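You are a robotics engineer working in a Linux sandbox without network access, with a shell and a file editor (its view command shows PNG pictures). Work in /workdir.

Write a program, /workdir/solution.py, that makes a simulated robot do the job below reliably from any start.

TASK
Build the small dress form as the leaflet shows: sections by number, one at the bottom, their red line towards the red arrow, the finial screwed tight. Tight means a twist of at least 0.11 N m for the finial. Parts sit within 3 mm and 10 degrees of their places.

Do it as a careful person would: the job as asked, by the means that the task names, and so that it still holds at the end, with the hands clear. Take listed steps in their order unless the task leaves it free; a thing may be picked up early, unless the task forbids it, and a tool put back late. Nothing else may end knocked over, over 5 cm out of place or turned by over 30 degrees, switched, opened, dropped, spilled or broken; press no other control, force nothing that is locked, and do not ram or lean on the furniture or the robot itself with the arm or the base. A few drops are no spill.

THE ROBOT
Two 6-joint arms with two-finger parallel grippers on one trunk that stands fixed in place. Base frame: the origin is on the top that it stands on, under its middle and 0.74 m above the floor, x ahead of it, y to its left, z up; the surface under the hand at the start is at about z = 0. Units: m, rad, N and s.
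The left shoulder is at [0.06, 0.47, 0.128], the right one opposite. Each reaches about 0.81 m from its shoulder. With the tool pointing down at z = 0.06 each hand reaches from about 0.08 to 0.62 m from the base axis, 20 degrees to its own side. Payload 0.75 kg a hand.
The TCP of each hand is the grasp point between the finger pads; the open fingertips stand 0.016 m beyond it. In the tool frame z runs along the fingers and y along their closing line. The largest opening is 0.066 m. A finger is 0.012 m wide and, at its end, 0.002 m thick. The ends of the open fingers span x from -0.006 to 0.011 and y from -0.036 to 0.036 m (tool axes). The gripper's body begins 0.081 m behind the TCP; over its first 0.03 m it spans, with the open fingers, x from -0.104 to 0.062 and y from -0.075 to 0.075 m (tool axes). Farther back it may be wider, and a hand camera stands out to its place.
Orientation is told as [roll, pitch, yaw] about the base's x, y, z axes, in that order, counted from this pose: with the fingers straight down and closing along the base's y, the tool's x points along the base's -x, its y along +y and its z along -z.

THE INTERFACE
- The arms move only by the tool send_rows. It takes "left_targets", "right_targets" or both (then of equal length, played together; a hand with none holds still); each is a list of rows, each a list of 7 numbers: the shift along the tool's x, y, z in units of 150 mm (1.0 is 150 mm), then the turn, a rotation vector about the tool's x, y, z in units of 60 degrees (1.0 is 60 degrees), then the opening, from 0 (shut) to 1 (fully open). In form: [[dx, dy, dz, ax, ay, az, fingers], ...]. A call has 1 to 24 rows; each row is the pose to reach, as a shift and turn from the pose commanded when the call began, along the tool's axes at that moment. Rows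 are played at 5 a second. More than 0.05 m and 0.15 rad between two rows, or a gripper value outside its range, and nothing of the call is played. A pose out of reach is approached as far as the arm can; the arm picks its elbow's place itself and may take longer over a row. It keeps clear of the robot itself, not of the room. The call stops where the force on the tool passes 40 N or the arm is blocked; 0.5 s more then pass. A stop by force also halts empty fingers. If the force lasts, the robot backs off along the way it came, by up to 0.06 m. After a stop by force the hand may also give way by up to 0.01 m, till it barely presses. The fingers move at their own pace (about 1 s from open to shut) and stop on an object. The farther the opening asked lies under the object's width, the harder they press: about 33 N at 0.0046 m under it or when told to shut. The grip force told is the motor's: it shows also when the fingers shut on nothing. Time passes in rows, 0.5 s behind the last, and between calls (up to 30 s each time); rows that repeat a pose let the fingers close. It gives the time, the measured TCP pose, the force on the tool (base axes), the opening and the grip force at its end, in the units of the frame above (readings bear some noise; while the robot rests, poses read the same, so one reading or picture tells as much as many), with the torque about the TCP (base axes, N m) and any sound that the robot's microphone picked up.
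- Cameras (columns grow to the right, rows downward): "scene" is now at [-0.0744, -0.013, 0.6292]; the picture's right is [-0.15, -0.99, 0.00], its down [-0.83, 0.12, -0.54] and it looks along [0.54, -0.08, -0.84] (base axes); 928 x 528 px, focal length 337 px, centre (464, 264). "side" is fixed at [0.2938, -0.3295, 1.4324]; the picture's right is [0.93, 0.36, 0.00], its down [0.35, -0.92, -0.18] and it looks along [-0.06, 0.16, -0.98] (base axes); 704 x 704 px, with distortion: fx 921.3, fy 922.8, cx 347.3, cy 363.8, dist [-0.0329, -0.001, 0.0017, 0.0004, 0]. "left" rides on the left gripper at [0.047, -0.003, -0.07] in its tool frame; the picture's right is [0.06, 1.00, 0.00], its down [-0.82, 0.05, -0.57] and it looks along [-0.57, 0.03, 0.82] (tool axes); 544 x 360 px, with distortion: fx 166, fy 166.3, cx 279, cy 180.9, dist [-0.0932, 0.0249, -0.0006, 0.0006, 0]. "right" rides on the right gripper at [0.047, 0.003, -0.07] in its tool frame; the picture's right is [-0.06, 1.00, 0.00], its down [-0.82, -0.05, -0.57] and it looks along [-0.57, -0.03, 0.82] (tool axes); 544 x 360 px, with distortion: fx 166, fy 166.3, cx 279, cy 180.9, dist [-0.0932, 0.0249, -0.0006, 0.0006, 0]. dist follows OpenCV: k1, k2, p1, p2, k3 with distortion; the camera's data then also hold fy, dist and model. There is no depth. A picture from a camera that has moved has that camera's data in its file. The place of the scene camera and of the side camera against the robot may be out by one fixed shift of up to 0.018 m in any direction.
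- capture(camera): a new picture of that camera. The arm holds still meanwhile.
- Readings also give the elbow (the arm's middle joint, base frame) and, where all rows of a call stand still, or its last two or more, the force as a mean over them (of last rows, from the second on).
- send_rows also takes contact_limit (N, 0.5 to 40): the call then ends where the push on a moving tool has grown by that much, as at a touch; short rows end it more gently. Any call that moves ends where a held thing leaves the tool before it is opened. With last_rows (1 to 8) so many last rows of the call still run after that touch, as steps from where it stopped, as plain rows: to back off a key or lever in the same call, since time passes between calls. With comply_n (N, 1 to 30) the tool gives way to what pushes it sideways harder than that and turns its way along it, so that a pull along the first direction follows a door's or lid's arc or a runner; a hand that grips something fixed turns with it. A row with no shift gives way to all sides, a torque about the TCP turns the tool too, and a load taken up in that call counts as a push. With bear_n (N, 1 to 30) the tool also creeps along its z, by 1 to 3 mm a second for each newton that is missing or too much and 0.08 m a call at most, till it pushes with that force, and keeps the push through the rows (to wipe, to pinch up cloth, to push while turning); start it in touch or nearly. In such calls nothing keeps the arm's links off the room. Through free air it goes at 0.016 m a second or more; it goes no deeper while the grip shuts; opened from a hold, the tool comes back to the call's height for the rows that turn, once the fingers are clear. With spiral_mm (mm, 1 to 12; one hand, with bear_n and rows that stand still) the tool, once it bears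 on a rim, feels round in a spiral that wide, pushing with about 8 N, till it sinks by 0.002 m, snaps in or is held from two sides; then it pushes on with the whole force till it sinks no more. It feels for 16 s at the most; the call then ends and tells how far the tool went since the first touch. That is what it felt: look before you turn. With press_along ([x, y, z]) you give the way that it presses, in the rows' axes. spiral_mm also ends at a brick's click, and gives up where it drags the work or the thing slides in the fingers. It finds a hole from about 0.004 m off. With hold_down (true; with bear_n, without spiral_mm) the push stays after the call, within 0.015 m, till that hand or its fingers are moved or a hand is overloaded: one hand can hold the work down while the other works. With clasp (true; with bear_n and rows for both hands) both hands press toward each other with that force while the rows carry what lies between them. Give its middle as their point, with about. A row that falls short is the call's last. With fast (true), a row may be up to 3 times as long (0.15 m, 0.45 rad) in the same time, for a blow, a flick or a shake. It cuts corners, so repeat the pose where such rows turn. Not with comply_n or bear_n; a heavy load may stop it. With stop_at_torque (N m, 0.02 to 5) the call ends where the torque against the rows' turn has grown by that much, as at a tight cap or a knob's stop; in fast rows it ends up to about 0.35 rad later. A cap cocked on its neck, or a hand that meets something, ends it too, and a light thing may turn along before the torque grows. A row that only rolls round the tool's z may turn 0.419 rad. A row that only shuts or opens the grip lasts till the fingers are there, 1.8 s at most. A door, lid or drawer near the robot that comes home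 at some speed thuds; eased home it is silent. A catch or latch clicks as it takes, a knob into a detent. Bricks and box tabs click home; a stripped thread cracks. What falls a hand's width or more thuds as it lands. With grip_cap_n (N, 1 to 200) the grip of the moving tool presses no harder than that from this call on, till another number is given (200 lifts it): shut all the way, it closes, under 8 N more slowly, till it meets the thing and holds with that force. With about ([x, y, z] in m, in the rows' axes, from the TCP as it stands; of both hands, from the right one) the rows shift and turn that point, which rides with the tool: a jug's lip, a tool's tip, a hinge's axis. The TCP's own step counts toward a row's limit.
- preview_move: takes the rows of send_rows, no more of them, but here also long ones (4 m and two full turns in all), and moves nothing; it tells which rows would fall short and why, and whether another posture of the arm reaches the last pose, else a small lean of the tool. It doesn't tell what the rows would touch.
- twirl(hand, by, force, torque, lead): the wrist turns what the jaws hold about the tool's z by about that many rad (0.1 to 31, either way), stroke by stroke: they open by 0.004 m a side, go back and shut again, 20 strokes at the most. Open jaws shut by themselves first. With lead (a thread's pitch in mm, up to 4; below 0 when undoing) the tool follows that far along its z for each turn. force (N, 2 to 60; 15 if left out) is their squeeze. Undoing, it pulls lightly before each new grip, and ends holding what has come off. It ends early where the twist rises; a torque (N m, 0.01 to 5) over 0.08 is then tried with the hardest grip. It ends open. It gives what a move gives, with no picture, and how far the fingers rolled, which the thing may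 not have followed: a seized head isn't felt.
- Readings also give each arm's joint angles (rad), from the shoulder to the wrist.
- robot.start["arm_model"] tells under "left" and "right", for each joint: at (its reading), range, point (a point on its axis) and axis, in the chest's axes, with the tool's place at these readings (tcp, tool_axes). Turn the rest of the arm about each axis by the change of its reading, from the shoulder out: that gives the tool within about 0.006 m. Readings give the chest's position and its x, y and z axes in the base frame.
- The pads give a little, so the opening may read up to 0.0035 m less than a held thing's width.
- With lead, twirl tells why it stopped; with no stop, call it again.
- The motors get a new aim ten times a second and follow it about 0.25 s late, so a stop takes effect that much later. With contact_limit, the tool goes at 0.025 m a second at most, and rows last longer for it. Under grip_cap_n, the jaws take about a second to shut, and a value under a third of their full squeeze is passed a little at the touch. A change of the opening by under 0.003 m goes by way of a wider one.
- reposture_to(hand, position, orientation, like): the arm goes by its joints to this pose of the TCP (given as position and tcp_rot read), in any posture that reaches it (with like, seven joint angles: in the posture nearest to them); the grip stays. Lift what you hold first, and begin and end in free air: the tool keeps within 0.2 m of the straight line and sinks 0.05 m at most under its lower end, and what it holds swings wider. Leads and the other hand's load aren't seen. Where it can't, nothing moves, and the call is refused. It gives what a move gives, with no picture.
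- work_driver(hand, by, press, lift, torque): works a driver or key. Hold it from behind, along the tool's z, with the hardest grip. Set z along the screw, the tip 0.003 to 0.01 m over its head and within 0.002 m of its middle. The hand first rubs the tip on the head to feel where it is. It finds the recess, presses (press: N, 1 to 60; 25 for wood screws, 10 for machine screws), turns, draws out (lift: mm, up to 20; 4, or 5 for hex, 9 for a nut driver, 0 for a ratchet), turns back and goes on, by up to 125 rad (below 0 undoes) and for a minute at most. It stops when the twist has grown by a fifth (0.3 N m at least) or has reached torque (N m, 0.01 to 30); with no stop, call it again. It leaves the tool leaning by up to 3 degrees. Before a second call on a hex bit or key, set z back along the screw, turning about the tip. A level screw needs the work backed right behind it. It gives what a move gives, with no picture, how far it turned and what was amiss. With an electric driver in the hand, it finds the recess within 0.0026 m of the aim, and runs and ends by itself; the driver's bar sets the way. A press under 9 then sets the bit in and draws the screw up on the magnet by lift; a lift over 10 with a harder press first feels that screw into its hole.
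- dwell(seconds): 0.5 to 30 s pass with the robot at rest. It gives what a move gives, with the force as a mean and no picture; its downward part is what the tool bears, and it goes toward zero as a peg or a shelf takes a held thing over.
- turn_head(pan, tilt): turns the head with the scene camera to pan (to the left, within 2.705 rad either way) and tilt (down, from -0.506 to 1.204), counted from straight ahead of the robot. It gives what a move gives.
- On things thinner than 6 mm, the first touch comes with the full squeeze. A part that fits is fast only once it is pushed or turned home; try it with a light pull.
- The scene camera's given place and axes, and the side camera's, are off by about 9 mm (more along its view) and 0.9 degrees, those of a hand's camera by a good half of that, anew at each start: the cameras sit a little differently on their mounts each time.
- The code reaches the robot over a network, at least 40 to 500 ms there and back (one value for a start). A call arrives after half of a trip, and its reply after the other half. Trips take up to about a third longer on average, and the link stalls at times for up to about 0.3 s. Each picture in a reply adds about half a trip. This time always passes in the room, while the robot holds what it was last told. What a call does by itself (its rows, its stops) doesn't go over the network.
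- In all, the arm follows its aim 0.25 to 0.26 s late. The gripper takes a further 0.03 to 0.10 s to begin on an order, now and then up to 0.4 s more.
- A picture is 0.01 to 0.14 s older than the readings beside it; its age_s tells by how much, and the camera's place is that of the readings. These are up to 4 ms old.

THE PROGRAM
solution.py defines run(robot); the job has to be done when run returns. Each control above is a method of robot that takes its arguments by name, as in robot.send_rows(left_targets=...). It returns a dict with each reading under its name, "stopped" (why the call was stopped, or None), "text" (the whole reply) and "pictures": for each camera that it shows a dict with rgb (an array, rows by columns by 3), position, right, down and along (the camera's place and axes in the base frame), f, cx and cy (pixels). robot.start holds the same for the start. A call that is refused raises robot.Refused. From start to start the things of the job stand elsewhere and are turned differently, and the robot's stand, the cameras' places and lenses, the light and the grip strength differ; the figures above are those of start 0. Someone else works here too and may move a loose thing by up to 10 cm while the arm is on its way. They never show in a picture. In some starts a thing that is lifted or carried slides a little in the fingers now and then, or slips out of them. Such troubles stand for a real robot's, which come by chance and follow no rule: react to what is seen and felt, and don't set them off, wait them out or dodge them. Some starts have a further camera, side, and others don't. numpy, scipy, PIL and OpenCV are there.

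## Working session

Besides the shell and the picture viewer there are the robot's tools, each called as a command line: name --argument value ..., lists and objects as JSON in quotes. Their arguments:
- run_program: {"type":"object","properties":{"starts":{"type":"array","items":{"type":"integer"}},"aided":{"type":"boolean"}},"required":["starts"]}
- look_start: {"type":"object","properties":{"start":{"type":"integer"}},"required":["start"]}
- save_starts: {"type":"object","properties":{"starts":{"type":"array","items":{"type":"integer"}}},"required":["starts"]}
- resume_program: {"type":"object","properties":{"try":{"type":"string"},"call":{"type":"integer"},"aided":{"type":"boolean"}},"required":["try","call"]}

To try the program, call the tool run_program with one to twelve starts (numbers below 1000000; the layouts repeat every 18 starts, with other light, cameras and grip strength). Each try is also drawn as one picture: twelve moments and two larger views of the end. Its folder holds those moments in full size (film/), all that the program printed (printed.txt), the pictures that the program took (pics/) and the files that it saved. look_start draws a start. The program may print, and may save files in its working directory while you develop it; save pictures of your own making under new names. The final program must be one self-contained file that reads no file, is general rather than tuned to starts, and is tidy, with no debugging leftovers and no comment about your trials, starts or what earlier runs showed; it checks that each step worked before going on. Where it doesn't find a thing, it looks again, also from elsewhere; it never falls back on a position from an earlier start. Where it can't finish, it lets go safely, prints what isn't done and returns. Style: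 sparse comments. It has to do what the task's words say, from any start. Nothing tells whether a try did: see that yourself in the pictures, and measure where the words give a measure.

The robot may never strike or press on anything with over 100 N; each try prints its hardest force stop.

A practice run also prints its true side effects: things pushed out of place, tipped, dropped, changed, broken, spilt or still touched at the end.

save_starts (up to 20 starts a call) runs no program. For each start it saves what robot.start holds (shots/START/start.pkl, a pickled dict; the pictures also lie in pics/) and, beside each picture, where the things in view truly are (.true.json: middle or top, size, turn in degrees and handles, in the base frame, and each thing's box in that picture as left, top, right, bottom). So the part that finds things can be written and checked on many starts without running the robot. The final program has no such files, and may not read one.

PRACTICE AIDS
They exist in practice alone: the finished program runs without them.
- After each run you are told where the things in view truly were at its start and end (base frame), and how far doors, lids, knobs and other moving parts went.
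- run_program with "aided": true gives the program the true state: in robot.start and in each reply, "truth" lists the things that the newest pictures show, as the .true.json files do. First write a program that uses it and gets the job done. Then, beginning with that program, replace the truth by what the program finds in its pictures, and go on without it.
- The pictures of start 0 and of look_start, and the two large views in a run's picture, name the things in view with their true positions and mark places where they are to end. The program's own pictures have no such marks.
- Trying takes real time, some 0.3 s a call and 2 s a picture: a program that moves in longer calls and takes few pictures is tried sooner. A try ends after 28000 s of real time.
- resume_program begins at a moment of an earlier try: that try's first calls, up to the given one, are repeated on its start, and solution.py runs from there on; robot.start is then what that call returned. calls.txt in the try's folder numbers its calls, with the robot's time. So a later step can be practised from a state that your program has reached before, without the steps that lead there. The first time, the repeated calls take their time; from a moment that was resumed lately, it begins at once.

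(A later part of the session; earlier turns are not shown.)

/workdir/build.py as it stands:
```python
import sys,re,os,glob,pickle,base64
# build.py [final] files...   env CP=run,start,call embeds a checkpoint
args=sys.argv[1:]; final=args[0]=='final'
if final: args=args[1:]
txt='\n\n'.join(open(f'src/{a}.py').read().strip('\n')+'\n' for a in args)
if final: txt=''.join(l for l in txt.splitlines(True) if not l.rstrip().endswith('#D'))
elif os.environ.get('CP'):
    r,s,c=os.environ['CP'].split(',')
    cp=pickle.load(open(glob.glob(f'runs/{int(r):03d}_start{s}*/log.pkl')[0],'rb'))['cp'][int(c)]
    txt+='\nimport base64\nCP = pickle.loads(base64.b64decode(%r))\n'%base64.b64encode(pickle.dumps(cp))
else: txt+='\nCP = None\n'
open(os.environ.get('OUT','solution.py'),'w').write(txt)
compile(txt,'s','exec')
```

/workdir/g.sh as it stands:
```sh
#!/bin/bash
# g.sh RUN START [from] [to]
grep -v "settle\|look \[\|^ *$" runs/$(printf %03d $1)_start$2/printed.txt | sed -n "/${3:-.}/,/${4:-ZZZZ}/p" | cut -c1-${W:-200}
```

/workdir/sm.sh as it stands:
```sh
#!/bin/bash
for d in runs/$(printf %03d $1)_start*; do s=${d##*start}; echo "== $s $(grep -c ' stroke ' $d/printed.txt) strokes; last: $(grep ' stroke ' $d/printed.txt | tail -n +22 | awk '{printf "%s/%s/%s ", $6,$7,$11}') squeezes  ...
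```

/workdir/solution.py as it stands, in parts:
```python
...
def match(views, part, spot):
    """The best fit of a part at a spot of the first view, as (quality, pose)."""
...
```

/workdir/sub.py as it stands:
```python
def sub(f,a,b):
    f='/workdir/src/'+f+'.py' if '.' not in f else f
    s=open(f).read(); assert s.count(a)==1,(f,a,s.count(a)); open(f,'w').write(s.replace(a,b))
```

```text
                                                                                                                                                                                                                                                                                                                                                                                                                                                                                                                                                                                                                                                                                                                                                                                                                                                                                                                                                                                                                                                                                                                                                                                                                                                                                                                                                                                                                                                                                                                                                                                                                                                                                                                                                                                                                                                                                                                                                                                                                                                                              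                                                                                                                                                                                                                                                                                                                                                                                                                                                                                                                    .

start 224: the program ran to its end; ended at 1295 s after 513 calls; force stops 0; side effects: none; picture: runs/043_start224/film.png
truly, at the start (base frame, m): wooden spacer middle [0.201, -0.324, 0.029], turned 134.0 degrees; thigh section middle [0.356, -0.205, 0.02], turned 125.0 degrees; hip section middle [0.214, 0.233, 0.02], turned 115.0 degrees; belly section middle [0.349, -0.107, 0.02], turned 173.0 degrees; waist section middle [0.41, 0.461, 0.02], turned -82.0 degrees; rib section middle [0.258, -0.234, 0.02], turned -105.0 degrees; bust section middle [0.206, 0.386, 0.02], turned -168.0 degrees; shoulder section middle [0.197, -0.063, 0.02], turned -176.0 degrees; neck piece middle [0.352, 0.269, 0.018], turned -51.0 degrees; square pole middle [0.402, 0.21, 0.133], turned -90.0 degrees; finial middle [0.349, -0.311, 0.025], turned 42.0 degrees; form foot middle [0.282, 0.05, 0.026], turned -90.0 degrees; dress form kit board middle [0.332, 0.05, 0.022], turned -90.0 degrees; dress form leaflet middle [0.62, -0.019, 0.133], turned -91.0 degrees
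truly, at the end (base frame, m): wooden spacer middle [0.282, 0.049, 0.063], turned 87.0 degrees; thigh section middle [0.284, 0.05, 0.094], turned -93.0 degrees; hip section middle [0.283, 0.05, 0.116], turned -94.0 degrees; belly section middle [0.282, 0.05, 0.138], turned -94.0 degrees; waist section middle [0.28, 0.05, 0.16], turned -94.0 degrees; rib section middle [0.276, 0.05, 0.181], turned -94.0 degrees; bust section middle [0.277, 0.05, 0.203], turned -94.0 degrees; shoulder section middle [0.281, 0.05, 0.225], turned -93.0 degrees; neck piece middle [0.281, 0.049, 0.245], turned -174.0 degrees; square pole middle [0.281, 0.05, 0.143], turned -93.0 degrees; finial middle [0.281, 0.05, 0.272], turned 21.0 degrees
                                                                                                                                                                                                                                                                                                                                                                                                                                                                                                                                                                                                                                                                                                                                                                                                                                                                                                                                                                                                                                                                                                                                                                                                                                                                                                                                                                                                                                                                                                                                                                                                                                                                                                                                  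                                                                                                                                                                                                                                                                                                                                                                                                                                                                                                                                                                                                                                                                                                                                                                                                                                                                .

start 225: the program ran to its end; ended at 1096 s after 469 calls; force stops 0; side effects: none; picture: runs/043_start225/film.png
truly, at the start (base frame, m): wooden spacer middle [0.169, -0.123, 0.02], turned 146.0 degrees; thigh section middle [0.327, -0.295, 0.02], turned 19.0 degrees; hip section middle [0.204, 0.172, 0.02], turned 21.0 degrees; belly section middle [0.39, -0.184, 0.02], turned 115.0 degrees; waist section middle [0.42, 0.26, 0.02], turned -118.0 degrees; rib section middle [0.176, -0.359, 0.017], turned 79.0 degrees; bust section middle [0.187, 0.32, 0.019], turned 7.0 degrees; shoulder section middle [0.195, -0.222, 0.02], turned -14.0 degrees; neck piece middle [0.456, 0.182, 0.018], turned 160.0 degrees; square pole middle [0.402, 0.16, 0.133], turned -90.0 degrees; finial middle [0.344, -0.397, 0.025], turned -15.0 degrees; form foot middle [0.282, 0.0, 0.026], turned -90.0 degrees; dress form kit board middle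 [0.332, 0.0, 0.022], turned -90.0 degrees; dress form leaflet middle [0.594, 0.053, 0.133], turned -90.0 degrees
truly, at the end (base frame, m): wooden spacer middle [0.282, 0.0, 0.063], turned 52.0 degrees; thigh section middle [0.284, 0.0, 0.094], turned -94.0 degrees; hip section middle [0.284, 0.0, 0.116], turned -94.0 degrees; belly section middle [0.282, 0.0, 0.138], turned -93.0 degrees; waist section middle [0.28, 0.0, 0.16], turned -93.0 degrees; rib section middle [0.277, 0.0, 0.181], turned -91.0 degrees; bust section middle [0.277, 0.0, 0.203], turned -94.0 degrees; shoulder section middle [0.281, 0.0, 0.225], turned -94.0 degrees; neck piece middle [0.281, 0.0, 0.245], turned 144.0 degrees; square pole middle [0.282, 0.0, 0.143], turned -93.0 degrees; finial middle [0.282, 0.0, 0.272], turned -31.0 degrees
                                                                                                                                                                                                                                                                                                                                                                                                                                                                                                                                                                                                                                                                                                                                                                                                                                                                                                                                                                                                                                                                                                                                                                                                                                                                                                                                                                                                                                                                                                                                                                                                                             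                                                                                                                                                                                                                                                                                                                                                                                                                                                                                                                                                                                                                                                                                                                                                                                                                                                                                                                                                                     .

start 226: the program ran to its end; ended at 1120 s after 475 calls; force stops 0; side effects: none; picture: runs/043_start226/film.png
truly, at the start (base frame, m): wooden spacer middle [0.389, -0.416, 0.015], turned 4.0 degrees; thigh section middle [0.487, -0.288, 0.017], turned -136.0 degrees; hip section middle [0.234, 0.183, 0.02], turned -166.0 degrees; belly section middle [0.393, -0.163, 0.02], turned 18.0 degrees; waist section middle [0.434, 0.324, 0.02], turned 46.0 degrees; rib section middle [0.267, -0.259, 0.02], turned -7.0 degrees; bust section middle [0.261, 0.346, 0.02], turned -10.0 degrees; shoulder section middle [0.262, -0.105, 0.02], turned -80.0 degrees; neck piece middle [0.223, 0.416, 0.018], turned 166.0 degrees; square pole middle [0.402, 0.21, 0.133], turned -90.0 degrees; finial middle [0.341, -0.326, 0.025],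 turned -7.0 degrees; form foot middle [0.282, 0.05, 0.026], turned -90.0 degrees; dress form kit board middle [0.332, 0.05, 0.022], turned -90.0 degrees; dress form leaflet middle [0.605, 0.077, 0.133], turned -89.0 degrees
truly, at the end (base frame, m): wooden spacer middle [0.282, 0.05, 0.063], turned 138.0 degrees; thigh section middle [0.284, 0.05, 0.094], turned -94.0 degrees; hip section middle [0.284, 0.05, 0.116], turned -94.0 degrees; belly section middle [0.282, 0.05, 0.138], turned -94.0 degrees; waist section middle [0.28, 0.05, 0.16], turned -94.0 degrees; rib section middle [0.277, 0.05, 0.181], turned -94.0 degrees; bust section middle [0.277, 0.05, 0.203], turned -95.0 degrees; shoulder section middle [0.281, 0.05, 0.225], turned -94.0 degrees; neck piece middle [0.282, 0.05, 0.245], turned -165.0 degrees; square pole middle [0.282, 0.05, 0.143], turned -93.0 degrees; finial middle [0.282, 0.05, 0.272], turned -38.0 degrees
                                                                                                                                                                                                                                                                                                                                                                                                                                                                                                                                                                                                                                                                                                                                                                                                                                                                                                                                                                                                                                                                                                                                                                                                                                                                                                                                                                                                                                                                                                 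                                                                                                                                                                                                                                                                                                                                                                                                                                                                                                                                                                                                                                                                                                                                                                                                                                                                                                                                                                                                                                                                                                 .

start 227: the program ran to its end; ended at 1085 s after 459 calls; force stops 0; side effects: none; picture: runs/043_start227/film.png
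truly, at the start (base frame, m): wooden spacer middle [0.548, -0.35, 0.02], turned 58.0 degrees; thigh section middle [0.406, -0.227, 0.02], turned -76.0 degrees; hip section middle [0.161, 0.134, 0.016], turned 127.0 degrees; belly section middle [0.421, -0.083, 0.02], turned 170.0 degrees; waist section middle [0.346, 0.371, 0.02], turned -96.0 degrees; rib section middle [0.196, -0.271, 0.02], turned 4.0 degrees; bust section middle [0.233, 0.349, 0.02], turned 167.0 degrees; shoulder section middle [0.198, -0.124, 0.02], turned 155.0 degrees; neck piece middle [0.464, 0.325, 0.018], turned 115.0 degrees; square pole middle [0.402, 0.16, 0.133], turned -90.0 degrees; finial middle [0.344, -0.37, 0.025], turned -19.0 degrees; form foot middle [0.282, 0.0, 0.026], turned -90.0 degrees; dress form kit board middle [0.332, 0.0, 0.022], turned -90.0 degrees; dress form leaflet middle [0.618, 0.029, 0.133], turned -86.0 degrees
truly, at the end (base frame, m): wooden spacer middle [0.282, 0.0, 0.063], turned 25.0 degrees; thigh section middle [0.284, 0.0, 0.094], turned -93.0 degrees; hip section middle [0.284, 0.0, 0.116], turned -93.0 degrees; belly section middle [0.282, 0.0, 0.138], turned -93.0 degrees; waist section middle [0.28, 0.0, 0.16], turned -93.0 degrees; rib section middle [0.277, 0.0, 0.181], turned -92.0 degrees; bust section middle [0.277, 0.0, 0.203], turned -93.0 degrees; shoulder section middle [0.281, 0.0, 0.225], turned -93.0 degrees; neck piece middle [0.282, 0.0, 0.245], turned 96.0 degrees; square pole middle [0.282, 0.0, 0.143], turned -91.0 degrees; finial middle [0.281, 0.0, 0.272], turned 147.0 degrees
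                                                                                                                                                                                                                                                                                                                                                                                                                                                                                                                                                                                                                                                                                                                                                                                                                                                                                                                                                                                                                                                                                                                                                                                                                                                                                                                                                                                                                                                                                                                                                                                                                                                                                                                                                                                                                                                                                                                                                                                                                                                                                                                                                                                                                                                                                                                                                                                                                                                                                                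                                                                                                  .

start 228: the program ran to its end; ended at 1053 s after 478 calls; force stops 0; side effects: none; picture: runs/043_start228/film.png
truly, at the start (base frame, m): wooden spacer middle [0.326, -0.491, 0.02], turned -1.0 degrees; thigh section middle [0.38, -0.266, 0.02], turned -50.0 degrees; hip section middle [0.327, 0.149, 0.02], turned 117.0 degrees; belly section middle [0.366, -0.142, 0.02], turned -88.0 degrees; waist section middle [0.377, 0.351, 0.02], turned 159.0 degrees; rib section middle [0.198, -0.331, 0.02], turned 16.0 degrees; bust section middle [0.21, 0.334, 0.02], turned 112.0 degrees; shoulder section middle [0.25, -0.207, 0.02], turned 95.0 degrees; neck piece middle [0.23, 0.158, 0.018], turned -137.0 degrees; square pole middle [0.402, 0.16, 0.133], turned -90.0 degrees; finial middle [0.491, -0.363, 0.014], turned 92.0 degrees; form foot middle [0.282, 0.0, 0.026], turned -90.0 degrees; dress form kit board middle [0.332, 0.0, 0.022], turned -90.0 degrees; dress form leaflet middle [0.604, -0.062, 0.133], turned -85.0 degrees
truly, at the end (base frame, m): wooden spacer middle [0.282, 0.001, 0.063], turned -3.0 degrees; thigh section middle [0.284, 0.0, 0.094], turned -94.0 degrees; hip section middle [0.283, 0.0, 0.116], turned -93.0 degrees; belly section middle [0.282, 0.0, 0.138], turned -94.0 degrees; waist section middle [0.28, 0.0, 0.16], turned -94.0 degrees; rib section middle [0.277, 0.001, 0.181], turned -93.0 degrees; bust section middle [0.277, 0.001, 0.203], turned -95.0 degrees; shoulder section middle [0.281, 0.0, 0.225], turned -93.0 degrees; neck piece middle [0.282, 0.0, 0.245], turned 129.0 degrees; square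 pole middle [0.281, 0.0, 0.143], turned -93.0 degrees; finial middle [0.281, 0.0, 0.272], turned 115.0 degrees
                                                                                                                                                                                                                                                                                                                                                                                                                                                                                                                                                                                                                                                                                                                                                                                                                                                                                                                                                                                                                                                                                                                                                                                                                                                                                                                                                                                                                                                                                                                                                                                                                                                                                                                                                                                                                                                                                                                                                                                                                                                                                                                                                                                                                                                                                                                                                                                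                                                                                                                                                                                                                  .

start 229: the program ran to its end; ended at 1158 s after 487 calls; force stops 0; side effects: none; picture: runs/043_start229/film.png
truly, at the start (base frame, m): wooden spacer middle [0.469, -0.13, 0.029], turned 74.0 degrees; thigh section middle [0.338, -0.255, 0.02], turned 73.0 degrees; hip section middle [0.248, 0.194, 0.02], turned -147.0 degrees; belly section middle [0.362, -0.15, 0.02], turned 74.0 degrees; waist section middle [0.46, 0.349, 0.02], turned -26.0 degrees; rib section middle [0.198, -0.36, 0.02], turned 127.0 degrees; bust section middle [0.307, 0.304, 0.02], turned -150.0 degrees; shoulder section middle [0.217, -0.18, 0.02], turned 51.0 degrees; neck piece middle [0.208, 0.365, 0.018], turned 171.0 degrees; square pole middle [0.402, 0.16, 0.133], turned -90.0 degrees; finial middle [0.466, -0.396, 0.025], turned -142.0 degrees; form foot middle [0.282, 0.0, 0.026], turned -90.0 degrees; dress form kit board middle [0.332, 0.0, 0.022], turned -90.0 degrees; dress form leaflet middle [0.615, 0.031, 0.133], turned -88.0 degrees
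truly, at the end (base frame, m): wooden spacer middle [0.283, 0.0, 0.063], turned -138.0 degrees; thigh section middle [0.284, 0.0, 0.094], turned -92.0 degrees; hip section middle [0.284, 0.0, 0.116], turned -93.0 degrees; belly section middle [0.283, 0.0, 0.138], turned -93.0 degrees; waist section middle [0.281, 0.0, 0.16], turned -93.0 degrees; rib section middle [0.277, 0.0, 0.181], turned -90.0 degrees; bust section middle [0.278, 0.0, 0.203], turned -94.0 degrees; shoulder section middle [0.282, 0.0, 0.225], turned -91.0 degrees; neck piece middle [0.282, 0.0, 0.245], turned 19.0 degrees; square pole middle [0.282, 0.0, 0.143], turned -90.0 degrees; finial middle [0.282, 0.0, 0.272], turned 36.0 degrees
                                                                                                                                                                                                                                                                                                                                                                                                                                                                                                                                                                                                                                                                                                                                                                                                                                                                                                                                                                                                                                                                                                                                                                                                                                                                                                                                                                                                                                                                                                                                                                                                                                                                                                                                              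                                                                                                                                                                                                                                                                                                                                                                                                                                                                                                                                                                                                                                                                                                                                                                                                                                                    .

start 230: the program ran to its end; ended at 1041 s after 475 calls; force stops 0; side effects: none; picture: runs/043_start230/film.png
truly, at the start (base frame, m): wooden spacer middle [0.388, -0.337, 0.029], turned -166.0 degrees; thigh section middle [0.318, -0.227, 0.02], turned -97.0 degrees; hip section middle [0.131, 0.225, 0.018], turned 25.0 degrees; belly section middle [0.323, -0.093, 0.02], turned -28.0 degrees; waist section middle [0.375, 0.393, 0.02], turned 83.0 degrees; rib section middle [0.169, -0.31, 0.02], turned -38.0 degrees; bust section middle [0.185, 0.341, 0.02], turned 4.0 degrees; shoulder section middle [0.152, -0.131, 0.02], turned 123.0 degrees; neck piece middle [0.367, 0.469, 0.018], turned -167.0 degrees; square pole middle [0.352, 0.21, 0.133], turned -90.0 degrees; finial middle [0.301, -0.444, 0.016], turned -170.0 degrees; form foot middle [0.232, 0.05, 0.026], turned -90.0 degrees; dress form kit board middle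 [0.282, 0.05, 0.022], turned -90.0 degrees; dress form leaflet middle [0.558, 0.048, 0.133], turned -87.0 degrees
truly, at the end (base frame, m): wooden spacer middle [0.232, 0.05, 0.063], turned 161.0 degrees; thigh section middle [0.234, 0.05, 0.094], turned -93.0 degrees; hip section middle [0.234, 0.05, 0.116], turned -94.0 degrees; belly section middle [0.232, 0.05, 0.138], turned -94.0 degrees; waist section middle [0.23, 0.05, 0.16], turned -94.0 degrees; rib section middle [0.227, 0.05, 0.181], turned -92.0 degrees; bust section middle [0.227, 0.05, 0.203], turned -95.0 degrees; shoulder section middle [0.231, 0.05, 0.225], turned -92.0 degrees; neck piece middle [0.232, 0.05, 0.245], turned 171.0 degrees; square pole middle [0.232, 0.05, 0.143], turned -94.0 degrees; finial middle [0.232, 0.05, 0.272], turned 6.0 degrees
                                                                                                                                                                                                                                                                                                                                                                                                                                                                                                                                                                                                                                                                                                                                                                                                                                                                                                                                                                                                                                                                                                                                                                                                                                                                                                                                                                                                                                                                                                                                                                                                                  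                                                                                                                                                                                                                                                                                                                                                                                                                                                                                                                                                                                                                                                                                                                                                                                                                                                                                                                                                                                .

start 231: the program ran to its end; ended at 978 s after 440 calls; force stops 0; side effects: none; picture: runs/043_start231/film.png
truly, at the start (base frame, m): wooden spacer middle [0.25, -0.558, 0.02], turned 175.0 degrees; thigh section middle [0.477, -0.313, 0.019], turned 10.0 degrees; hip section middle [0.332, 0.143, 0.02], turned 178.0 degrees; belly section middle [0.442, -0.148, 0.02], turned -103.0 degrees; waist section middle [0.46, 0.225, 0.02], turned -43.0 degrees; rib section middle [0.292, -0.393, 0.02], turned 126.0 degrees; bust section middle [0.301, 0.277, 0.02], turned -163.0 degrees; shoulder section middle [0.266, -0.244, 0.02], turned -7.0 degrees; neck piece middle [0.154, 0.233, 0.009], turned 25.0 degrees; square pole middle [0.402, 0.11, 0.133], turned -90.0 degrees; finial middle [0.416, -0.44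, 0.025], turned -94.0 degrees; form foot middle [0.282, -0.05, 0.026], turned -90.0 degrees; dress form kit board middle [0.332, -0.05, 0.022], turned -90.0 degrees; dress form leaflet middle [0.601, -0.045, 0.133], turned -92.0 degrees
truly, at the end (base frame, m): wooden spacer middle [0.282, -0.049, 0.063], turned -173.0 degrees; thigh section middle [0.284, -0.05, 0.094], turned -93.0 degrees; hip section middle [0.284, -0.05, 0.116], turned -93.0 degrees; belly section middle [0.282, -0.05, 0.138], turned -94.0 degrees; waist section middle [0.28, -0.05, 0.16], turned -94.0 degrees; rib section middle [0.277, -0.05, 0.181], turned -92.0 degrees; bust section middle [0.278, -0.05, 0.203], turned -92.0 degrees; shoulder section middle [0.281, -0.05, 0.225], turned -93.0 degrees; neck piece middle [0.282, -0.05, 0.245], turned 79.0 degrees; square pole middle [0.282, -0.05, 0.143], turned -93.0 degrees; finial middle [0.282, -0.05, 0.272], turned 82.0 degrees
                                                                                                                                                                                                                                                                                                                                                                                                                                                                                                                                                                                                                                                                                                                                                                                                                                                                                                                                                                                                                                                                                                                                                                                                                                                                                                                                                                                                                                                                          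                                                                                                                                                                                                                                                                                                                                                                                                                                                                                                                                                                                                                                                                                                                                                                                                                                                                                                                                                                                                                                                                                                                        .

start 232: the program ran to its end; ended at 1053 s after 457 calls; force stops 0; side effects: none; picture: runs/043_start232/film.png
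truly, at the start (base frame, m): wooden spacer middle [0.269, -0.39, 0.029], turned 38.0 degrees; thigh section middle [0.421, -0.294, 0.02], turned -103.0 degrees; hip section middle [0.239, 0.194, 0.02], turned 60.0 degrees; belly section middle [0.359, -0.122, 0.02], turned -98.0 degrees; waist section middle [0.406, 0.277, 0.02], turned -91.0 degrees; rib section middle [0.179, -0.354, 0.02], turned 24.0 degrees; bust section middle [0.185, 0.309, 0.02], turned 172.0 degrees; shoulder section middle [0.239, -0.16, 0.02], turned -53.0 degrees; neck piece middle [0.431, 0.346, 0.014], turned 154.0 degrees; square pole middle [0.352, 0.16, 0.133], turned -90.0 degrees; finial middle [0.315, -0.527, 0.016], turned 13.0 degrees; form foot middle [0.232, 0.0, 0.026], turned -90.0 degrees; dress form kit board middle [0.282, 0.0, 0.022], turned -90.0 degrees; dress form leaflet middle [0.55, -0.001, 0.133], turned -91.0 degrees
truly, at the end (base frame, m): wooden spacer middle [0.232, 0.0, 0.063], turned 4.0 degrees; thigh section middle [0.234, 0.0, 0.094], turned -93.0 degrees; hip section middle [0.234, 0.0, 0.116], turned -93.0 degrees; belly section middle [0.232, 0.0, 0.138], turned -93.0 degrees; waist section middle [0.23, 0.0, 0.16], turned -93.0 degrees; rib section middle [0.227, 0.0, 0.181], turned -93.0 degrees; bust section middle [0.227, 0.0, 0.203], turned -95.0 degrees; shoulder section middle [0.231, 0.0, 0.225], turned -94.0 degrees; neck piece middle [0.232, 0.0, 0.245], turned 106.0 degrees; square pole middle [0.232, 0.0, 0.143], turned -94.0 degrees; finial middle [0.232, 0.0, 0.272], turned 11.0 degrees
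                                                                                                                                                                                                                                                                                                                                                                                                                                                                                                                                                                                                                                                                                                                                                                                                                                                                                                                                                                                                                                                                                                                                                                                                                                                                                                                                                                                                                                                                                                                                                                                                                                                                                                                                                                                                                                                                                                                                                                                                                                                                                                                                                                                                                                                                                                                                                                                                                                                                                                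                                                                                                  .
```

```bash
cd /workdir; ./sm.sh 43; python3 near.py 43; grep -h "END\|The dress\|Stopped" runs/043_start*/printed.txt | cut -c1-420
```

```text
== 221 24 strokes; last: 0/-50/0.02 1/-49/0.18 2/-49/0.13  squeezes 2
      1 Trying again: the section 7 has slipped in the fingers.
== 222 25 strokes; last: 0/-50/0.01 1/-49/0.26 1/-50/0.10 2/-18/-0.21  squeezes 2
      2  270   650s v63 rejected left lean 41
      1  278   670s v64 dragged (true [-138.0 256.0 20.0] yaw 37 tilt 0) [-8.2 16.1 21.3]
== 223 24 strokes; last: 0/-50/-0.02 1/-50/0.17 2/-50/0.14  squeezes 2
      1 Trying again: the grip on the section 1 failed.
      1 Trying again: the section 5 has slipped in the fingers.
      2 Trying again: the right arm stopped short (stopped in row 5 (right hand): the held thing left the tool; the commanded pose is now the measur
== 224 24 strokes; last: 0/-49/0.06 1/-49/0.20 2/-28/-0.26  squeezes 2
== 225 24 strokes; last: 0/-49/-0.01 1/-48/0.22 2/-49/0.12  squeezes 2
      1  204   462s v53 dragged (true [-188.0 -304.0 11.0] yaw 80 tilt 0) [-1.2 -7.6  5.9]
== 226 24 strokes; last: 0/-50/-0.06 1/-49/0.19 2/-48/0.26  squeezes 2
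      1  303   660s v71 rejected left lean 42
== 227 26 strokes; last: 0/-50/0.01 1/-49/0.18 1/-50/0.11 1/-50/0.04 2/-18/-0.28  squeezes 2
== 228 25 strokes; last: 0/-50/-0.04 0/-49/0.10 1/-48/0.21 2/-17/-0.38  squeezes 2
== 229 24 strokes; last: 0/-49/0.00 1/-49/0.22 2/-16/-0.30  squeezes 2
      1 Trying again: the right arm stopped short (stopped in row 8 (right hand): the held thing left the tool; the commanded pose is now the measur
== 230 25 strokes; last: 0/-50/0.02 0/-48/0.10 1/-48/0.20 2/-48/0.27  squeezes 2
== 231 24 strokes; last: 0/-50/0.01 1/-49/0.24 2/-49/0.16  squeezes 2
== 232 24 strokes; last: 0/-50/-0.01 1/-49/0.18 2/-49/0.20  squeezes 2
      1  118   276s v36 dragged (true [8.0 210.0 20.0] yaw 57 tilt 0) [11.1 -6.3  4.9]
grip err 180 med 0.73 88.59 43:223@90/s1, 4.52 43:223@317/s6, 3.44 43:222@38/pole, 3.29 43:230@38/pole, 2.22 43:226@38/pole,
grip tilt 180 med 0.00 2.00 43:222@38/pole, 2.00 43:223@424/neck piece, 2.00 43:225@255/s6, 2.00 43:226@38/pole, 1.00 43:221@211/s4,
grip miss 180 med 1.41 3.48 43:222@314/s7, 3.47 43:223@366/s7, 3.27 43:223@345/s7, 3.03 43:223@213/s4, 2.92 43:228@182/s4,
hand q 149 med 0.46 0.23 43:221@289/s7, 0.24 43:221@292/s7, 0.26 43:231@286/neck piece, 0.28 43:224@179/s3, 0.29 43:224@108/s1,
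hand err 149 med 1.33 13.09 43:221@292/s7, 8.97 43:221@289/s7, 3.85 43:231@237/s6, 3.62 43:221@42/pole, 3.35 43:226@42/pole,
placed q 154 med 0.52 0.10 43:223@97/s1, 0.14 43:223@353/s7, 0.15 43:223@374/s7, 0.16 43:229@168/s3, 0.34 43:224@301/s7,
placed z 130 med 0.60 9.60 43:223@353/s7, 6.00 43:223@97/s1, 5.10 43:223@374/s7, 2.50 43:229@168/s3, 1.40 43:221@352/neck piece,
placed yaw 154 med 0.30 9.30 43:229@168/s3, 4.80 43:225@312/s7, 3.90 43:223@97/s1, 3.80 43:232@206/s4, 3.20 43:231@252/s6,
inspect q 175 med 0.63 0.05 43:229@254/s6, 0.07 43:232@109/s2, 0.47 43:222@378/finial, 0.49 43:226@67/spacer, 0.50 43:228@327/finial,
tip err 108 med 1.00 2.28 43:222@255/s5, 2.00 43:221@142/s2, 1.99 43:227@64/spacer, 1.94 43:221@180/s3, 1.90 43:228@213/s5,
low z 192 med 1.80 9.40 43:223@328/s6, 8.20 43:224@236/s5, 7.20 43:223@327/s6, 6.60 43:231@243/s6, 6.50 43:223@172/s2,
seated z 108 med 0.40 3.20 43:225@132/s2, 2.90 43:223@77/spacer, 2.80 43:232@200/s4, 2.70 43:231@246/s6, 2.10 43:223@330/s6,
down z 44 med 0.10 6.00 43:222@69/spacer, 5.40 43:221@167/s3, 0.70 43:222@319/s7, 0.70 43:229@151/s3, 0.60 43:223@112/s1,
probes 132 med 1.00 3.00 43:221/s7, 3.00 43:223/s5, 3.00 43:226/pole, 2.00 43:221/pole, 2.00 43:222/pole,
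plans 132 med 1.00 4.00 43:223/s7, 4.00 43:232/s2, 3.00 43:222/finial, 3.00 43:223/s1, 3.00 43:223/s5,
The dress form is built and its finial is tight.
 490  1302s v92 END po<-0.7 0.0 -0.5 t0/0> sp<-0.7 1.0 -0.0 t0/0> se<-0.6 0.0 -0.0 y-4 t0/0> se<-0.6 0.0 -0.0 y-4 t0/0> se<0.1 0.0 -0.0 y-5 t0/0> se<-0.3 0.0 0.0 y-5 t0/0> se<-1.1 1.0 -1.0 y-4 t0/0> se<-0.6 1.0 -1.0 y-6 t0/0> se<-1.2 1.0 -1.0 y-4 t0/0> ne<-0.7 0.0 -1.0 t0/0> fi<-1.7 0.0 1.0 t0/0> (true [-50.0 0.0 26.0] yaw -90 tilt 0)
The dress form is built and its finial is tight.
 536  1377s v93 END po<0.3 -0.2 -0.5 t0/0> sp<0.3 -0.2 -0.0 t0/0> se<0.4 -0.2 -0.0 y-1 t0/0> se<0.4 -0.2 -0.0 y-1 t0/0> se<1.2 -0.2 -0.0 y-1 t0/0> se<-0.3 -0.2 0.0 y-1 t0/0> se<-0.1 -0.2 -1.0 y-1 t0/0> se<-0.6 -0.2 -1.0 y-2 t0/0> se<-0.2 -0.2 -1.0 y-0 t0/0> ne<0.3 -0.2 -1.0 t0/0> fi<0.3 -0.2 1.0 t0/0> (true [-50.0 0.0 26.0] yaw -90 tilt 0)
The dress form is built and its finial is tight.
 583  1358s v109 END po<0.1 -0.0 -0.5 t0/0> sp<0.1 -0.0 -0.0 t0/0> se<0.2 -0.0 -0.0 y-3 t0/0> se<0.2 -0.0 -0.0 y-2 t0/0> se<-0.0 -0.0 -0.0 y-2 t0/0> se<-0.5 -0.0 0.0 y-2 t0/0> se<-0.3 -0.0 -1.0 y-3 t0/0> se<0.2 -0.0 -1.0 y-2 t0/0> se<-0.4 -0.0 -1.0 y-3 t0/0> ne<0.1 -0.0 -1.0 t0/0> fi<0.1 -0.0 1.0 t0/0> (true [-50.0 0.0 26.0] yaw -90 tilt 0)
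The dress form is built and its finial is tight.
 513  1294s v80 END po<-0.7 -0.1 -0.5 t0/0> sp<0.3 -1.1 -0.0 t0/0> se<0.4 -0.1 -0.0 y-3 t0/0> se<-0.6 -0.1 -0.0 y-4 t0/0> se<0.2 -0.1 -0.0 y-4 t0/0> se<-0.3 -0.1 0.0 y-4 t0/0> se<-1.1 -0.1 -1.0 y-4 t0/0> se<-0.6 -0.1 -1.0 y-4 t0/0> se<-0.2 -0.1 -1.0 y-3 t0/0> ne<-0.7 -1.1 -1.0 t0/0> fi<-0.7 -0.1 1.0 t0/0> (true [-50.0 0.0 26.0] yaw -90 tilt 0)
The dress form is built and its finial is tight.
 469  1096s v86 END po<0.2 -0.2 -0.5 t0/0> sp<0.2 -0.2 -0.0 t0/0> se<0.3 -0.3 -0.0 y-5 t0/0> se<0.3 -0.3 -0.0 y-5 t0/0> se<0.0 -0.2 -0.0 y-4 t0/0> se<-0.4 -0.2 0.0 y-4 t0/0> se<-0.2 -0.2 -1.0 y-2 t0/0> se<-0.7 -0.2 -1.0 y-5 t0/0> se<-0.3 -0.2 -1.0 y-5 t0/0> ne<-0.8 -0.2 -1.0 t0/0> fi<0.2 -0.2 1.0 t0/0> (true [-50.0 0.0 26.0] yaw -90 tilt 0)
The dress form is built and its finial is tight.
 475  1119s v84 END po<0.3 -0.1 -0.5 t0/0> sp<0.3 -0.1 -0.0 t0/0> se<0.4 -0.2 -0.0 y-4 t0/0> se<0.4 -0.2 -0.0 y-4 t0/0> se<0.1 -0.1 -0.0 y-4 t0/0> se<-0.3 -0.1 0.0 y-4 t0/0> se<-0.1 -0.1 -1.0 y-4 t0/0> se<-0.6 -0.1 -1.0 y-5 t0/0> se<-0.2 -0.1 -1.0 y-4 t0/0> ne<0.3 -0.1 -1.0 t0/0> fi<0.3 -0.1 1.0 t0/0> (true [-50.0 0.0 26.0] yaw -90 tilt 0)
The dress form is built and its finial is tight.
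 459  1085s v80 END po<0.1 -0.2 -0.5 t0/0> sp<0.1 -0.2 -0.0 t0/0> se<0.2 -0.2 -0.0 y-3 t0/0> se<0.2 -0.2 -0.0 y-3 t0/0> se<-0.1 -0.2 -0.0 y-3 t0/0> se<-0.5 -0.2 0.0 y-3 t0/0> se<-0.3 -0.2 -1.0 y-2 t0/0> se<-0.8 -0.2 -1.0 y-3 t0/0> se<-0.4 -0.2 -1.0 y-3 t0/0> ne<0.1 -0.2 -1.0 t0/0> fi<-0.9 -0.2 1.0 t0/0> (true [-50.0 0.0 26.0] yaw -90 tilt 0)
The dress form is built and its finial is tight.
 478  1053s v86 END po<-0.7 -0.2 -0.5 t0/0> sp<0.3 0.8 -0.0 t0/0> se<0.4 -0.2 -0.0 y-4 t0/0> se<-0.6 -0.2 -0.0 y-3 t0/0> se<0.2 -0.2 -0.0 y-4 t0/0> se<-0.3 -0.2 0.0 y-4 t0/0> se<-0.1 0.8 -1.0 y-3 t0/0> se<-0.6 0.8 -1.0 y-5 t0/0> se<-0.2 -0.2 -1.0 y-3 t0/0> ne<0.3 -0.2 -1.0 t0/0> fi<-0.7 -0.2 1.0 t0/0> (true [-50.0 0.0 26.0] yaw -90 tilt 0)
The dress form is built and its finial is tight.
 487  1157s v90 END po<0.1 -0.1 -0.5 t0/0> sp<1.1 -0.1 -0.0 t0/0> se<0.2 -0.1 -0.0 y-2 t0/0> se<0.2 -0.1 -0.0 y-3 t0/0> se<0.9 -0.1 -0.0 y-3 t0/0> se<0.5 -0.1 0.0 y-3 t0/0> se<-0.3 -0.1 -1.0 y-0 t0/0> se<0.2 -0.1 -1.0 y-4 t0/0> se<0.6 -0.1 -1.0 y-1 t0/0> ne<0.1 -0.1 -1.0 t0/0> fi<0.1 -0.1 1.0 t0/0> (true [-50.0 0.0 26.0] yaw -90 tilt 0)
The dress form is built and its finial is tight.
 475  1041s v82 END po<0.3 -0.0 -0.5 t0/0> sp<0.3 -0.0 -0.0 t0/0> se<0.4 -0.0 -0.0 y-3 t0/0> se<0.4 -0.0 -0.0 y-4 t0/0> se<0.1 -0.0 -0.0 y-4 t0/0> se<-0.3 -0.0 0.0 y-4 t0/0> se<-0.1 -0.0 -1.0 y-2 t0/0> se<-0.6 -0.0 -1.0 y-5 t0/0> se<-0.2 -0.0 -1.0 y-2 t0/0> ne<0.3 -0.0 -1.0 t0/0> fi<0.3 -0.0 1.0 t0/0> (true [-50.0 0.0 26.0] yaw -90 tilt 0)
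The dress form is built and its finial is tight.
 440   978s v80 END po<0.0 -0.2 -0.5 t0/0> sp<0.0 0.8 -0.0 t0/0> se<0.1 -0.2 -0.0 y-3 t0/0> se<0.1 -0.2 -0.0 y-3 t0/0> se<-0.1 -0.2 -0.0 y-4 t0/0> se<-0.6 -0.2 0.0 y-4 t0/0> se<-0.4 -0.2 -1.0 y-2 t0/0> se<0.1 -0.2 -1.0 y-2 t0/0> se<-0.5 -0.2 -1.0 y-3 t0/0> ne<0.0 -0.2 -1.0 t0/0> fi<0.0 -0.2 1.0 t0/0> (true [-50.0 0.0 26.0] yaw -90 tilt 0)
The dress form is built and its finial is tight.
 457  1053s v84 END po<0.0 0.0 -0.5 t0/0> sp<0.0 0.0 -0.0 t0/0> se<0.1 0.0 -0.0 y-3 t0/0> se<0.1 0.0 -0.0 y-3 t0/0> se<-0.1 0.0 -0.0 y-3 t0/0> se<-0.6 0.0 0.0 y-3 t0/0> se<-0.4 0.0 -1.0 y-3 t0/0> se<-0.9 0.0 -1.0 y-5 t0/0> se<-0.5 0.0 -1.0 y-4 t0/0> ne<0.0 0.0 -1.0 t0/0> fi<0.0 0.0 1.0 t0/0> (true [-50.0 0.0 26.0] yaw -90 tilt 0)
```

```bash
cd /workdir && W=190 ./g.sh 43 221 "CHECKPOINT section 7" "CHECKPOINT neck"; echo; W=190 ./g.sh 43 223 "CHECKPOINT section 7" "CHECKPOINT neck"; echo; W=190 ./g.sh 43 223 "CHECKPOINT section 1" "PLACED" | head -12
```

```text
 277   687s v66 CHECKPOINT section 7
 278   687s v66 plan section 7 [-69.8 -155.0 20.0] yaw -81.0 tilt 0.1 right lean 42 pick None
 280   693s v67 inspect section 7 0.58 0.58 <-0.3 0.4 0.3 y-0 t1/0> own <-0.1 0.6 0.3 y-1 t1/0>
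 285   706s v67 gripped 49.5 [1.1 0.4 -1.3] <0.1 0.5 0.3 y-1 t1/0>
 289   712s v69 in hand 0.23 [1.5 -1.8 -11.3 | -18.7 -0.7 1.0] err <7.1 -2.0 -5.1 y-0 t19/15> gap 44.9
Trying again: the section 7 has slipped in the fingers.
 289   712s v69 TROUBLE (true [-59.0 -1.0 307.0] yaw -88 tilt 15)
 292   718s v71 in hand 0.24 [-0.1 -7.5 -0.5 | -4.4 -0.0 1.0] err <7.2 -9.5 -5.4 y0 t24/15> gap 44.9
 295   730s v72 set down [2.3 1.2 -1.8 | 0.0 -0.2 -0.1] <4.8 -6.8 -7.2 y-0 t9/20>
 302   747s v74 PLACED section 6 0.46 [0.3 -0.2 -0.8 | 0.0 0.0 -1.0] true <-0.6 0.0 -0.0 y-2 t0/0> pole (true [-50.0 0.0 143.0] yaw -91 tilt 0)
 302   747s v74 survey section 7 0.59 <0.6 0.3 0.0 y-1 t0/0>
 302   747s v74 CHECKPOINT section 7
 303   747s v74 plan section 7 [-60.9 -138.7 20.0] yaw -89.4 tilt 0.1 right lean 42 pick None
 305   754s v75 inspect section 7 0.58 0.58 <0.6 0.2 0.1 y-0 t0/0> own <0.9 0.3 0.2 y-1 t1/0>
 309   764s v75 gripped 49.2 [1.4 -0.9 -1.2] <-0.3 0.3 0.1 y-1 t1/0>
 313   770s v77 in hand 0.40 [-0.6 0.1 -0.4 | -0.7 -1.7 0.7] err <2.1 -0.0 -0.7 y-1 t2/3> gap 48.3
 313   770s v77 tip 0.59 [0.1 -0.4 224.0] err [-0.1 -0.4 1.0]
 316   782s v77 probe [0.0 0.4 -11.8 | 0.0 -0.1 0.2] [ 7.1 11.1  3. ] <1.4 0.0 0.1 y-1 t0/1>
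 317   784s v77 probe [-0.5 0.8 -25.7 | 0.2 -0.3 0.3] [6.1 7.7 3.9] <0.8 0.4 -0.7 y-1 t0/1>
 318   786s v77 low [-0.9 0.7 2.8 | 0.3 -0.0 0.3] [ 0.6 -0.1  3.3] <1.4 0.6 -0.2 y-1 t0/1>
 320   791s v77 seated [-0.8 1.6 -0.6 | 0.6 0.4 -0.5] [2.5 4.1 7.6] <1.4 -0.4 -0.6 y-0 t1/1>
 326   802s v79 PLACED section 7 0.41 [0.0 0.1 -0.8 | 0.0 0.0 -1.1] true <-1.2 0.0 -1.0 y0 t0/0> pole (true [-50.0 0.0 143.0] yaw -91 tilt 0)
 326   802s v79 CHECKPOINT neck piece

 336   733s v79 CHECKPOINT section 7
 337   733s v79 plan section 7 [-40.6 -213.1 20.0] yaw -133.5 tilt 0.1 right lean 0 pick [-60.0 -180.0 20.0] yaw -90.1 tilt 0.0
 339   738s v80 inspect section 7 0.63 0.63 <0.0 0.4 0.2 y-1 t0/0> own <-0.0 0.5 0.2 y-1 t0/0>
 345   751s v80 gripped 49.5 [-0.1 2.1 -2.5] <0.5 0.0 0.2 y-1 t0/0>
 346   754s v80    >> send_rows {} stopped in row 5 (right hand): the held thing left the tool; the commanded pose is now the measured one
Trying again: the right arm stopped short (stopped in row 5 (right hand): the held thing left the tool; the commanded pose is now the measured one).
 346   754s v80 TROUBLE (true [-38.0 -217.0 20.0] yaw -133 tilt 0)
 353   768s v82 PLACED section 7 0.14 [0.5 0.7 -9.6 | 0.0 0.0 2.8] true <12.6 -217.0 -206.0 y-43 t0/0> pole (true [-50.0 1.0 143.0] yaw -90 tilt 0)
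 353   768s v82 survey section 7 0.63 <0.2 -0.4 0.1 y-2 t0/0>
 353   768s v82 strays 4 [-130.0 -420.0] []
 357   776s v84 PLACED section 6 0.55 [0.6 1.1 -0.7 | 0.0 0.0 2.4] true <-0.8 1.0 -0.0 y1 t0/0> pole (true [-50.0 1.0 143.0] yaw -90 tilt 0)
 357   776s v84 strays 4 [-130.0 -420.0] []
 357   776s v84 CHECKPOINT section 7
 358   776s v84 plan section 7 [-37.5 -217.8 20.1] yaw -134.5 tilt 0.1 right lean 0 pick [-60.0 -180.0 20.0] yaw -90.1 tilt 0.0
 360   781s v85 inspect section 7 0.63 0.63 <0.1 -0.2 0.3 y-1 t0/0> own <0.1 -0.3 0.5 y-1 t0/0>
 366   794s v85 gripped 49.7 [-0.1 -2.3 -2.6] <0.5 -0.6 0.3 y-1 t0/0>
 367   797s v85    >> send_rows {} stopped in row 5 (right hand): the held thing left the tool; the commanded pose is now the measured one
Trying again: the right arm stopped short (stopped in row 5 (right hand): the held thing left the tool; the commanded pose is now the measured one).
 367   797s v85 TROUBLE (true [-44.0 -210.0 20.0] yaw -135 tilt 0)
 374   810s v87 PLACED section 7 0.15 [0.4 1.0 -5.1 | 0.0 0.0 -1.2] true <6.6 -210.0 -206.0 y-45 t0/0> pole (true [-50.0 1.0 143.0] yaw -90 tilt 0)
 374   810s v87 survey section 7 0.63 <0.5 -0.4 0.0 y-0 t0/0>
 374   810s v87 strays 4 [-130.0 -420.0] []
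 378   819s v89 PLACED section 6 0.56 [0.8 1.1 -0.9 | 0.0 0.0 2.2] true <-0.8 1.0 -0.0 y1 t0/0> pole (true [-50.0 1.0 143.0] yaw -90 tilt 0)
 378   819s v89 strays 4 [-130.0 -420.0] []
 378   819s v89 CHECKPOINT section 7
 379   819s v89 plan section 7 [-43.1 -210.8 20.0] yaw -135.3 tilt 0.2 right lean 0 pick [-60.0 -180.0 20.0] yaw -90.1 tilt 0.0
 381   823s v90 inspect section 7 0.62 0.62 <0.4 -0.3 0.0 y-0 t0/0> own <0.4 -0.2 0.1 y-0 t0/0>
 386   834s v90 gripped 49.5 [-0.4 0.7 -2.4] <-0.1 0.3 0.0 y-0 t0/0>
 388   836s v91 strays 4 [-130.0 -420.0] []
 390   842s v91 set down [-0.1 1.3 0.3 | 0.4 -0.2 0.3] <0.4 0.3 0.3 y-1 t0/1>
 393   844s v91 plan section 7 [-60.0 -180.0 20.0] yaw -90.1 tilt 0.0 right lean 42 pick None
 395   849s v92 inspect section 7 0.61 0.61 <0.3 0.8 0.1 y-1 t0/0> own <0.3 0.8 0.1 y-1 t1/0>
 400   859s v92 gripped 49.5 [1.8 0.2 -1.6] <0.4 -0.1 0.1 y-2 t1/1>
 404   865s v94 in hand 0.44 [-0.2 -0.6 1.5 | -3.7 -0.5 -0.5] err <1.3 -1.1 0.1 y-2 t5/2> gap 49.5
 404   865s v94 tip 0.65 [0.5 1.2 224.0] err [0.4 -0.8 1.0]
 407   875s v94 probe [-0.7 0.6 -12.2 | -0.1 0.1 -0.1] [0.6 0.6 4.1] <1.1 -1.2 -0.2 y-2 t0/3>
 408   877s v94 probe [-0.6 0.2 -27.8 | 0.1 0.2 -0.2] [1.1 1.8 3.4] <1.2 -0.6 0.2 y-2 t0/3>
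 409   878s v94 low [-0.4 -1.0 1.1 | 0.1 0.1 0.1] [ 0.1 -0.6  4.1] <1.0 -1.0 0.1 y-3 t0/2>
 412   886s v94 seated [-0.7 1.3 -0.3 | 0.6 -0.2 0.3] [1.4 0.  8.4] <1.7 -1.7 -0.3 y-3 t1/1>
 418   894s v96 PLACED section 7 0.42 [0.3 1.9 -1.2 | 0.0 0.0 0.8] true <-0.4 2.0 -1.0 y1 t0/0> pole (true [-50.0 1.0 143.0] yaw -90 tilt 0)
 418   894s v96 strays 4 [-130.0 -420.0] []
 418   894s v96 CHECKPOINT neck piece

  83   210s v28 CHECKPOINT section 1
  84   210s v28 plan section 1 [97.2 -350.7 19.9] yaw 4.3 tilt 0.1 right lean 0 pick [-90.0 -120.0 20.0] yaw -130.1 tilt 0.0
  86   214s v29 inspect section 1 0.67 0.72 <0.2 0.1 -0.3 y0 t0/0> own <0.2 0.1 -0.6 y0 t0/0>
  90   223s v29 gripped 0.0 [-1.1 1.1 -1.6] <54.3 -70.0 -0.3 y0 t0/0>
Trying again: the grip on the section 1 failed.
  90   223s v29 TROUBLE (true [43.0 -280.0 20.0] yaw 4 tilt 0)
  97   237s v31 PLACED section 1 0.10 [1.7 2.0 -6.0 | 0.0 0.0 3.9] true <91.2 -280.0 -74.0 y94 t0/0> pole (true [-50.0 0.0 143.0] yaw -90 tilt 0)
 101   246s v33 CHECKPOINT section 1
 102   246s v33 plan section 1 [42.9 -282.1 19.9] yaw 4.2 tilt 0.1 right lean 0 pick [-90.0 -120.0 20.0] yaw -130.1 tilt 0.0
 104   250s v34 inspect section 1 0.70 0.73 <-0.2 0.1 -0.1 y0 t0/0> own <-0.2 0.2 -0.2 y0 t0/0>
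 107   257s v34 gripped 53.9 [-0.4 1.4 1.0] <-0.1 0.6 -0.1 y1 t0/0>
 109   258s v35 strays 4 [-130.0 -420.0] []
```

```bash
cd /workdir && python3 build.py final base arm kit see plan bench job && wc solution.py && grep -n "LOG\|note(\|fault\|truth\|Spy\|checkpoint\|pickle\|open(\|#" solution.py; awk 'length>125' solution.py | wc -l; python3 - <<'EOF'
import ast,builtins,re
src=open('solution.py').read(); t=ast.parse(src)
defined=set(dir(builtins)); used={}
for n in ast.walk(t):
    if isinstance(n,(ast.FunctionDef,ast.ClassDef)): defined.add(n.name)
    if isinstance(n,ast.arg): defined.add(n.arg)
    if isinstance(n,ast.alias): defined.add((n.asname or n.name))
    if isinstance(n,ast.ExceptHandler) and n.name: defined.add(n.name)
    if isinstance(n,ast.Name):
        if isinstance(n.ctx,ast.Store): defined.add(n.id)
        else: used[n.id]=1
    if isinstance(n,ast.Attribute) and isinstance(n.ctx,ast.Load): used[n.attr]=used.get(n.attr,2)
print('undefined',[u for u,k in used.items() if k==1 and u not in defined])
print('unused',[d for d in defined-set(dir(builtins)) if d not in used])
print('attrs never read',{n.attr for n in ast.walk(t) if isinstance(n,ast.Attribute) and isinstance(n.ctx,ast.Store) and n.attr not in used})
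EOF
W=190 ./g.sh 43 229 "CHECKPOINT section 3" "survey" | head -20
```

```text
 1710 10544 83792 solution.py
245:    error, base = min(found, key=lambda f: f[0], default=(1, None))
693:    random = np.random.default_rng(0)
717:    return max(fits, key=lambda fit: fit[0], default=(0, None))
1013:    random = np.random.default_rng(0)
1372:        return max(itertools.islice(spots, 60), default=None,
0
undefined []
unused ['joint', '__sub__', '_', '__add__', '__call__', '__matmul__']
attrs never read {'force'}
 140   324s v40 CHECKPOINT section 3
 141   324s v40 plan section 3 [30.2 -149.9 19.8] yaw 72.6 tilt 0.3 right lean 0 pick [0.0 -150.0 20.0] yaw -90.0 tilt 0.0
 143   330s v41 inspect section 3 0.67 0.67 <0.1 0.5 -0.1 y0 t0/0> own <0.2 0.6 -0.5 y0 t0/0>
 146   336s v41 gripped 48.9 [-0.8 -1.9 -2.0] <1.2 0.0 -0.1 y1 t1/0>
 151   348s v42 set down [-0.2 0.8 0.7 | 0.4 -0.1 0.4] <-0.1 -1.2 -0.3 y0 t0/1>
 154   351s v42 plan section 3 [0.0 -150.0 20.0] yaw -90.0 tilt 0.0 right lean 56 pick None
 157   361s v43 inspect section 3 0.63 0.63 <-0.2 0.5 -0.4 y0 t0/0> own <-0.2 0.5 -0.4 y1 t0/0>
 160   367s v43 gripped 48.5 [-0.3 1.1 -1.1] <-0.1 0.5 -0.4 y-0 t0/0>
 162   371s v43    >> send_rows {} stopped in row 8 (right hand): the held thing left the tool; the commanded pose is now the measured one
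Trying again: the right arm stopped short (stopped in row 8 (right hand): the held thing left the tool; the commanded pose is now the measured one).
 162   371s v43 TROUBLE (true [2.0 -111.0 20.0] yaw -97 tilt 0)
 168   386s v45 PLACED section 3 0.16 [1.1 -1.2 -2.5 | 0.0 0.0 9.3] true <51.9 -111.1 -118.0 y-7 t0/0> pole (true [-51.0 0.0 143.0] yaw -90 tilt 0)
 168   386s v45 survey section 3 0.66 <-0.0 0.3 -0.2 y0 t0/0>
 172   395s v47 CHECKPOINT section 3
 173   395s v47 plan section 3 [1.8 -110.7 19.8] yaw -96.7 tilt 0.4 right lean 56 pick None
 175   400s v48 inspect section 3 0.65 0.64 <-0.1 0.5 -0.0 y1 t0/0> own <-0.0 1.0 -0.3 y0 t0/0>
 178   406s v48 gripped 48.5 [0.3 -0.8 -0.4] <0.1 -0.5 -0.0 y0 t0/0>
 182   413s v50 in hand 0.31 [0.2 -0.5 1.1 | -0.9 0.8 0.8] err <0.6 -0.7 0.9 y1 t1/1> gap 48.5
 182   413s v50 tip 0.63 [-0.9 -1.4 224.0] err [1.0 -1.3 1.0]
 185   422s v50 probe [-0.2 -0.1 -11.7 | -0.0 -0.1 0.1] [1.8 0.8 4.3] <1.0 -0.4 0.3 y1 t0/2>
```

```bash
cd /workdir && python3 - <<'EOF'
from sub import sub
sub('arm',"""        self.force, self.torque, self.gap = get('force'), get('torque'), float(get('finger_gap'))
        self.reply = reply
""","""        self.torque, self.gap, self.reply = get('torque'), float(get('finger_gap')), reply
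        self.force = get('force')  #D
""")
sub('bench',"joint, pose = match(","_, pose = match(")
sub('bench',"(joint, quality)","(_, quality)")
EOF
python3 build.py final base arm kit see plan bench job && cp solution.py old/final_044.py
```

```text
(no output)
```

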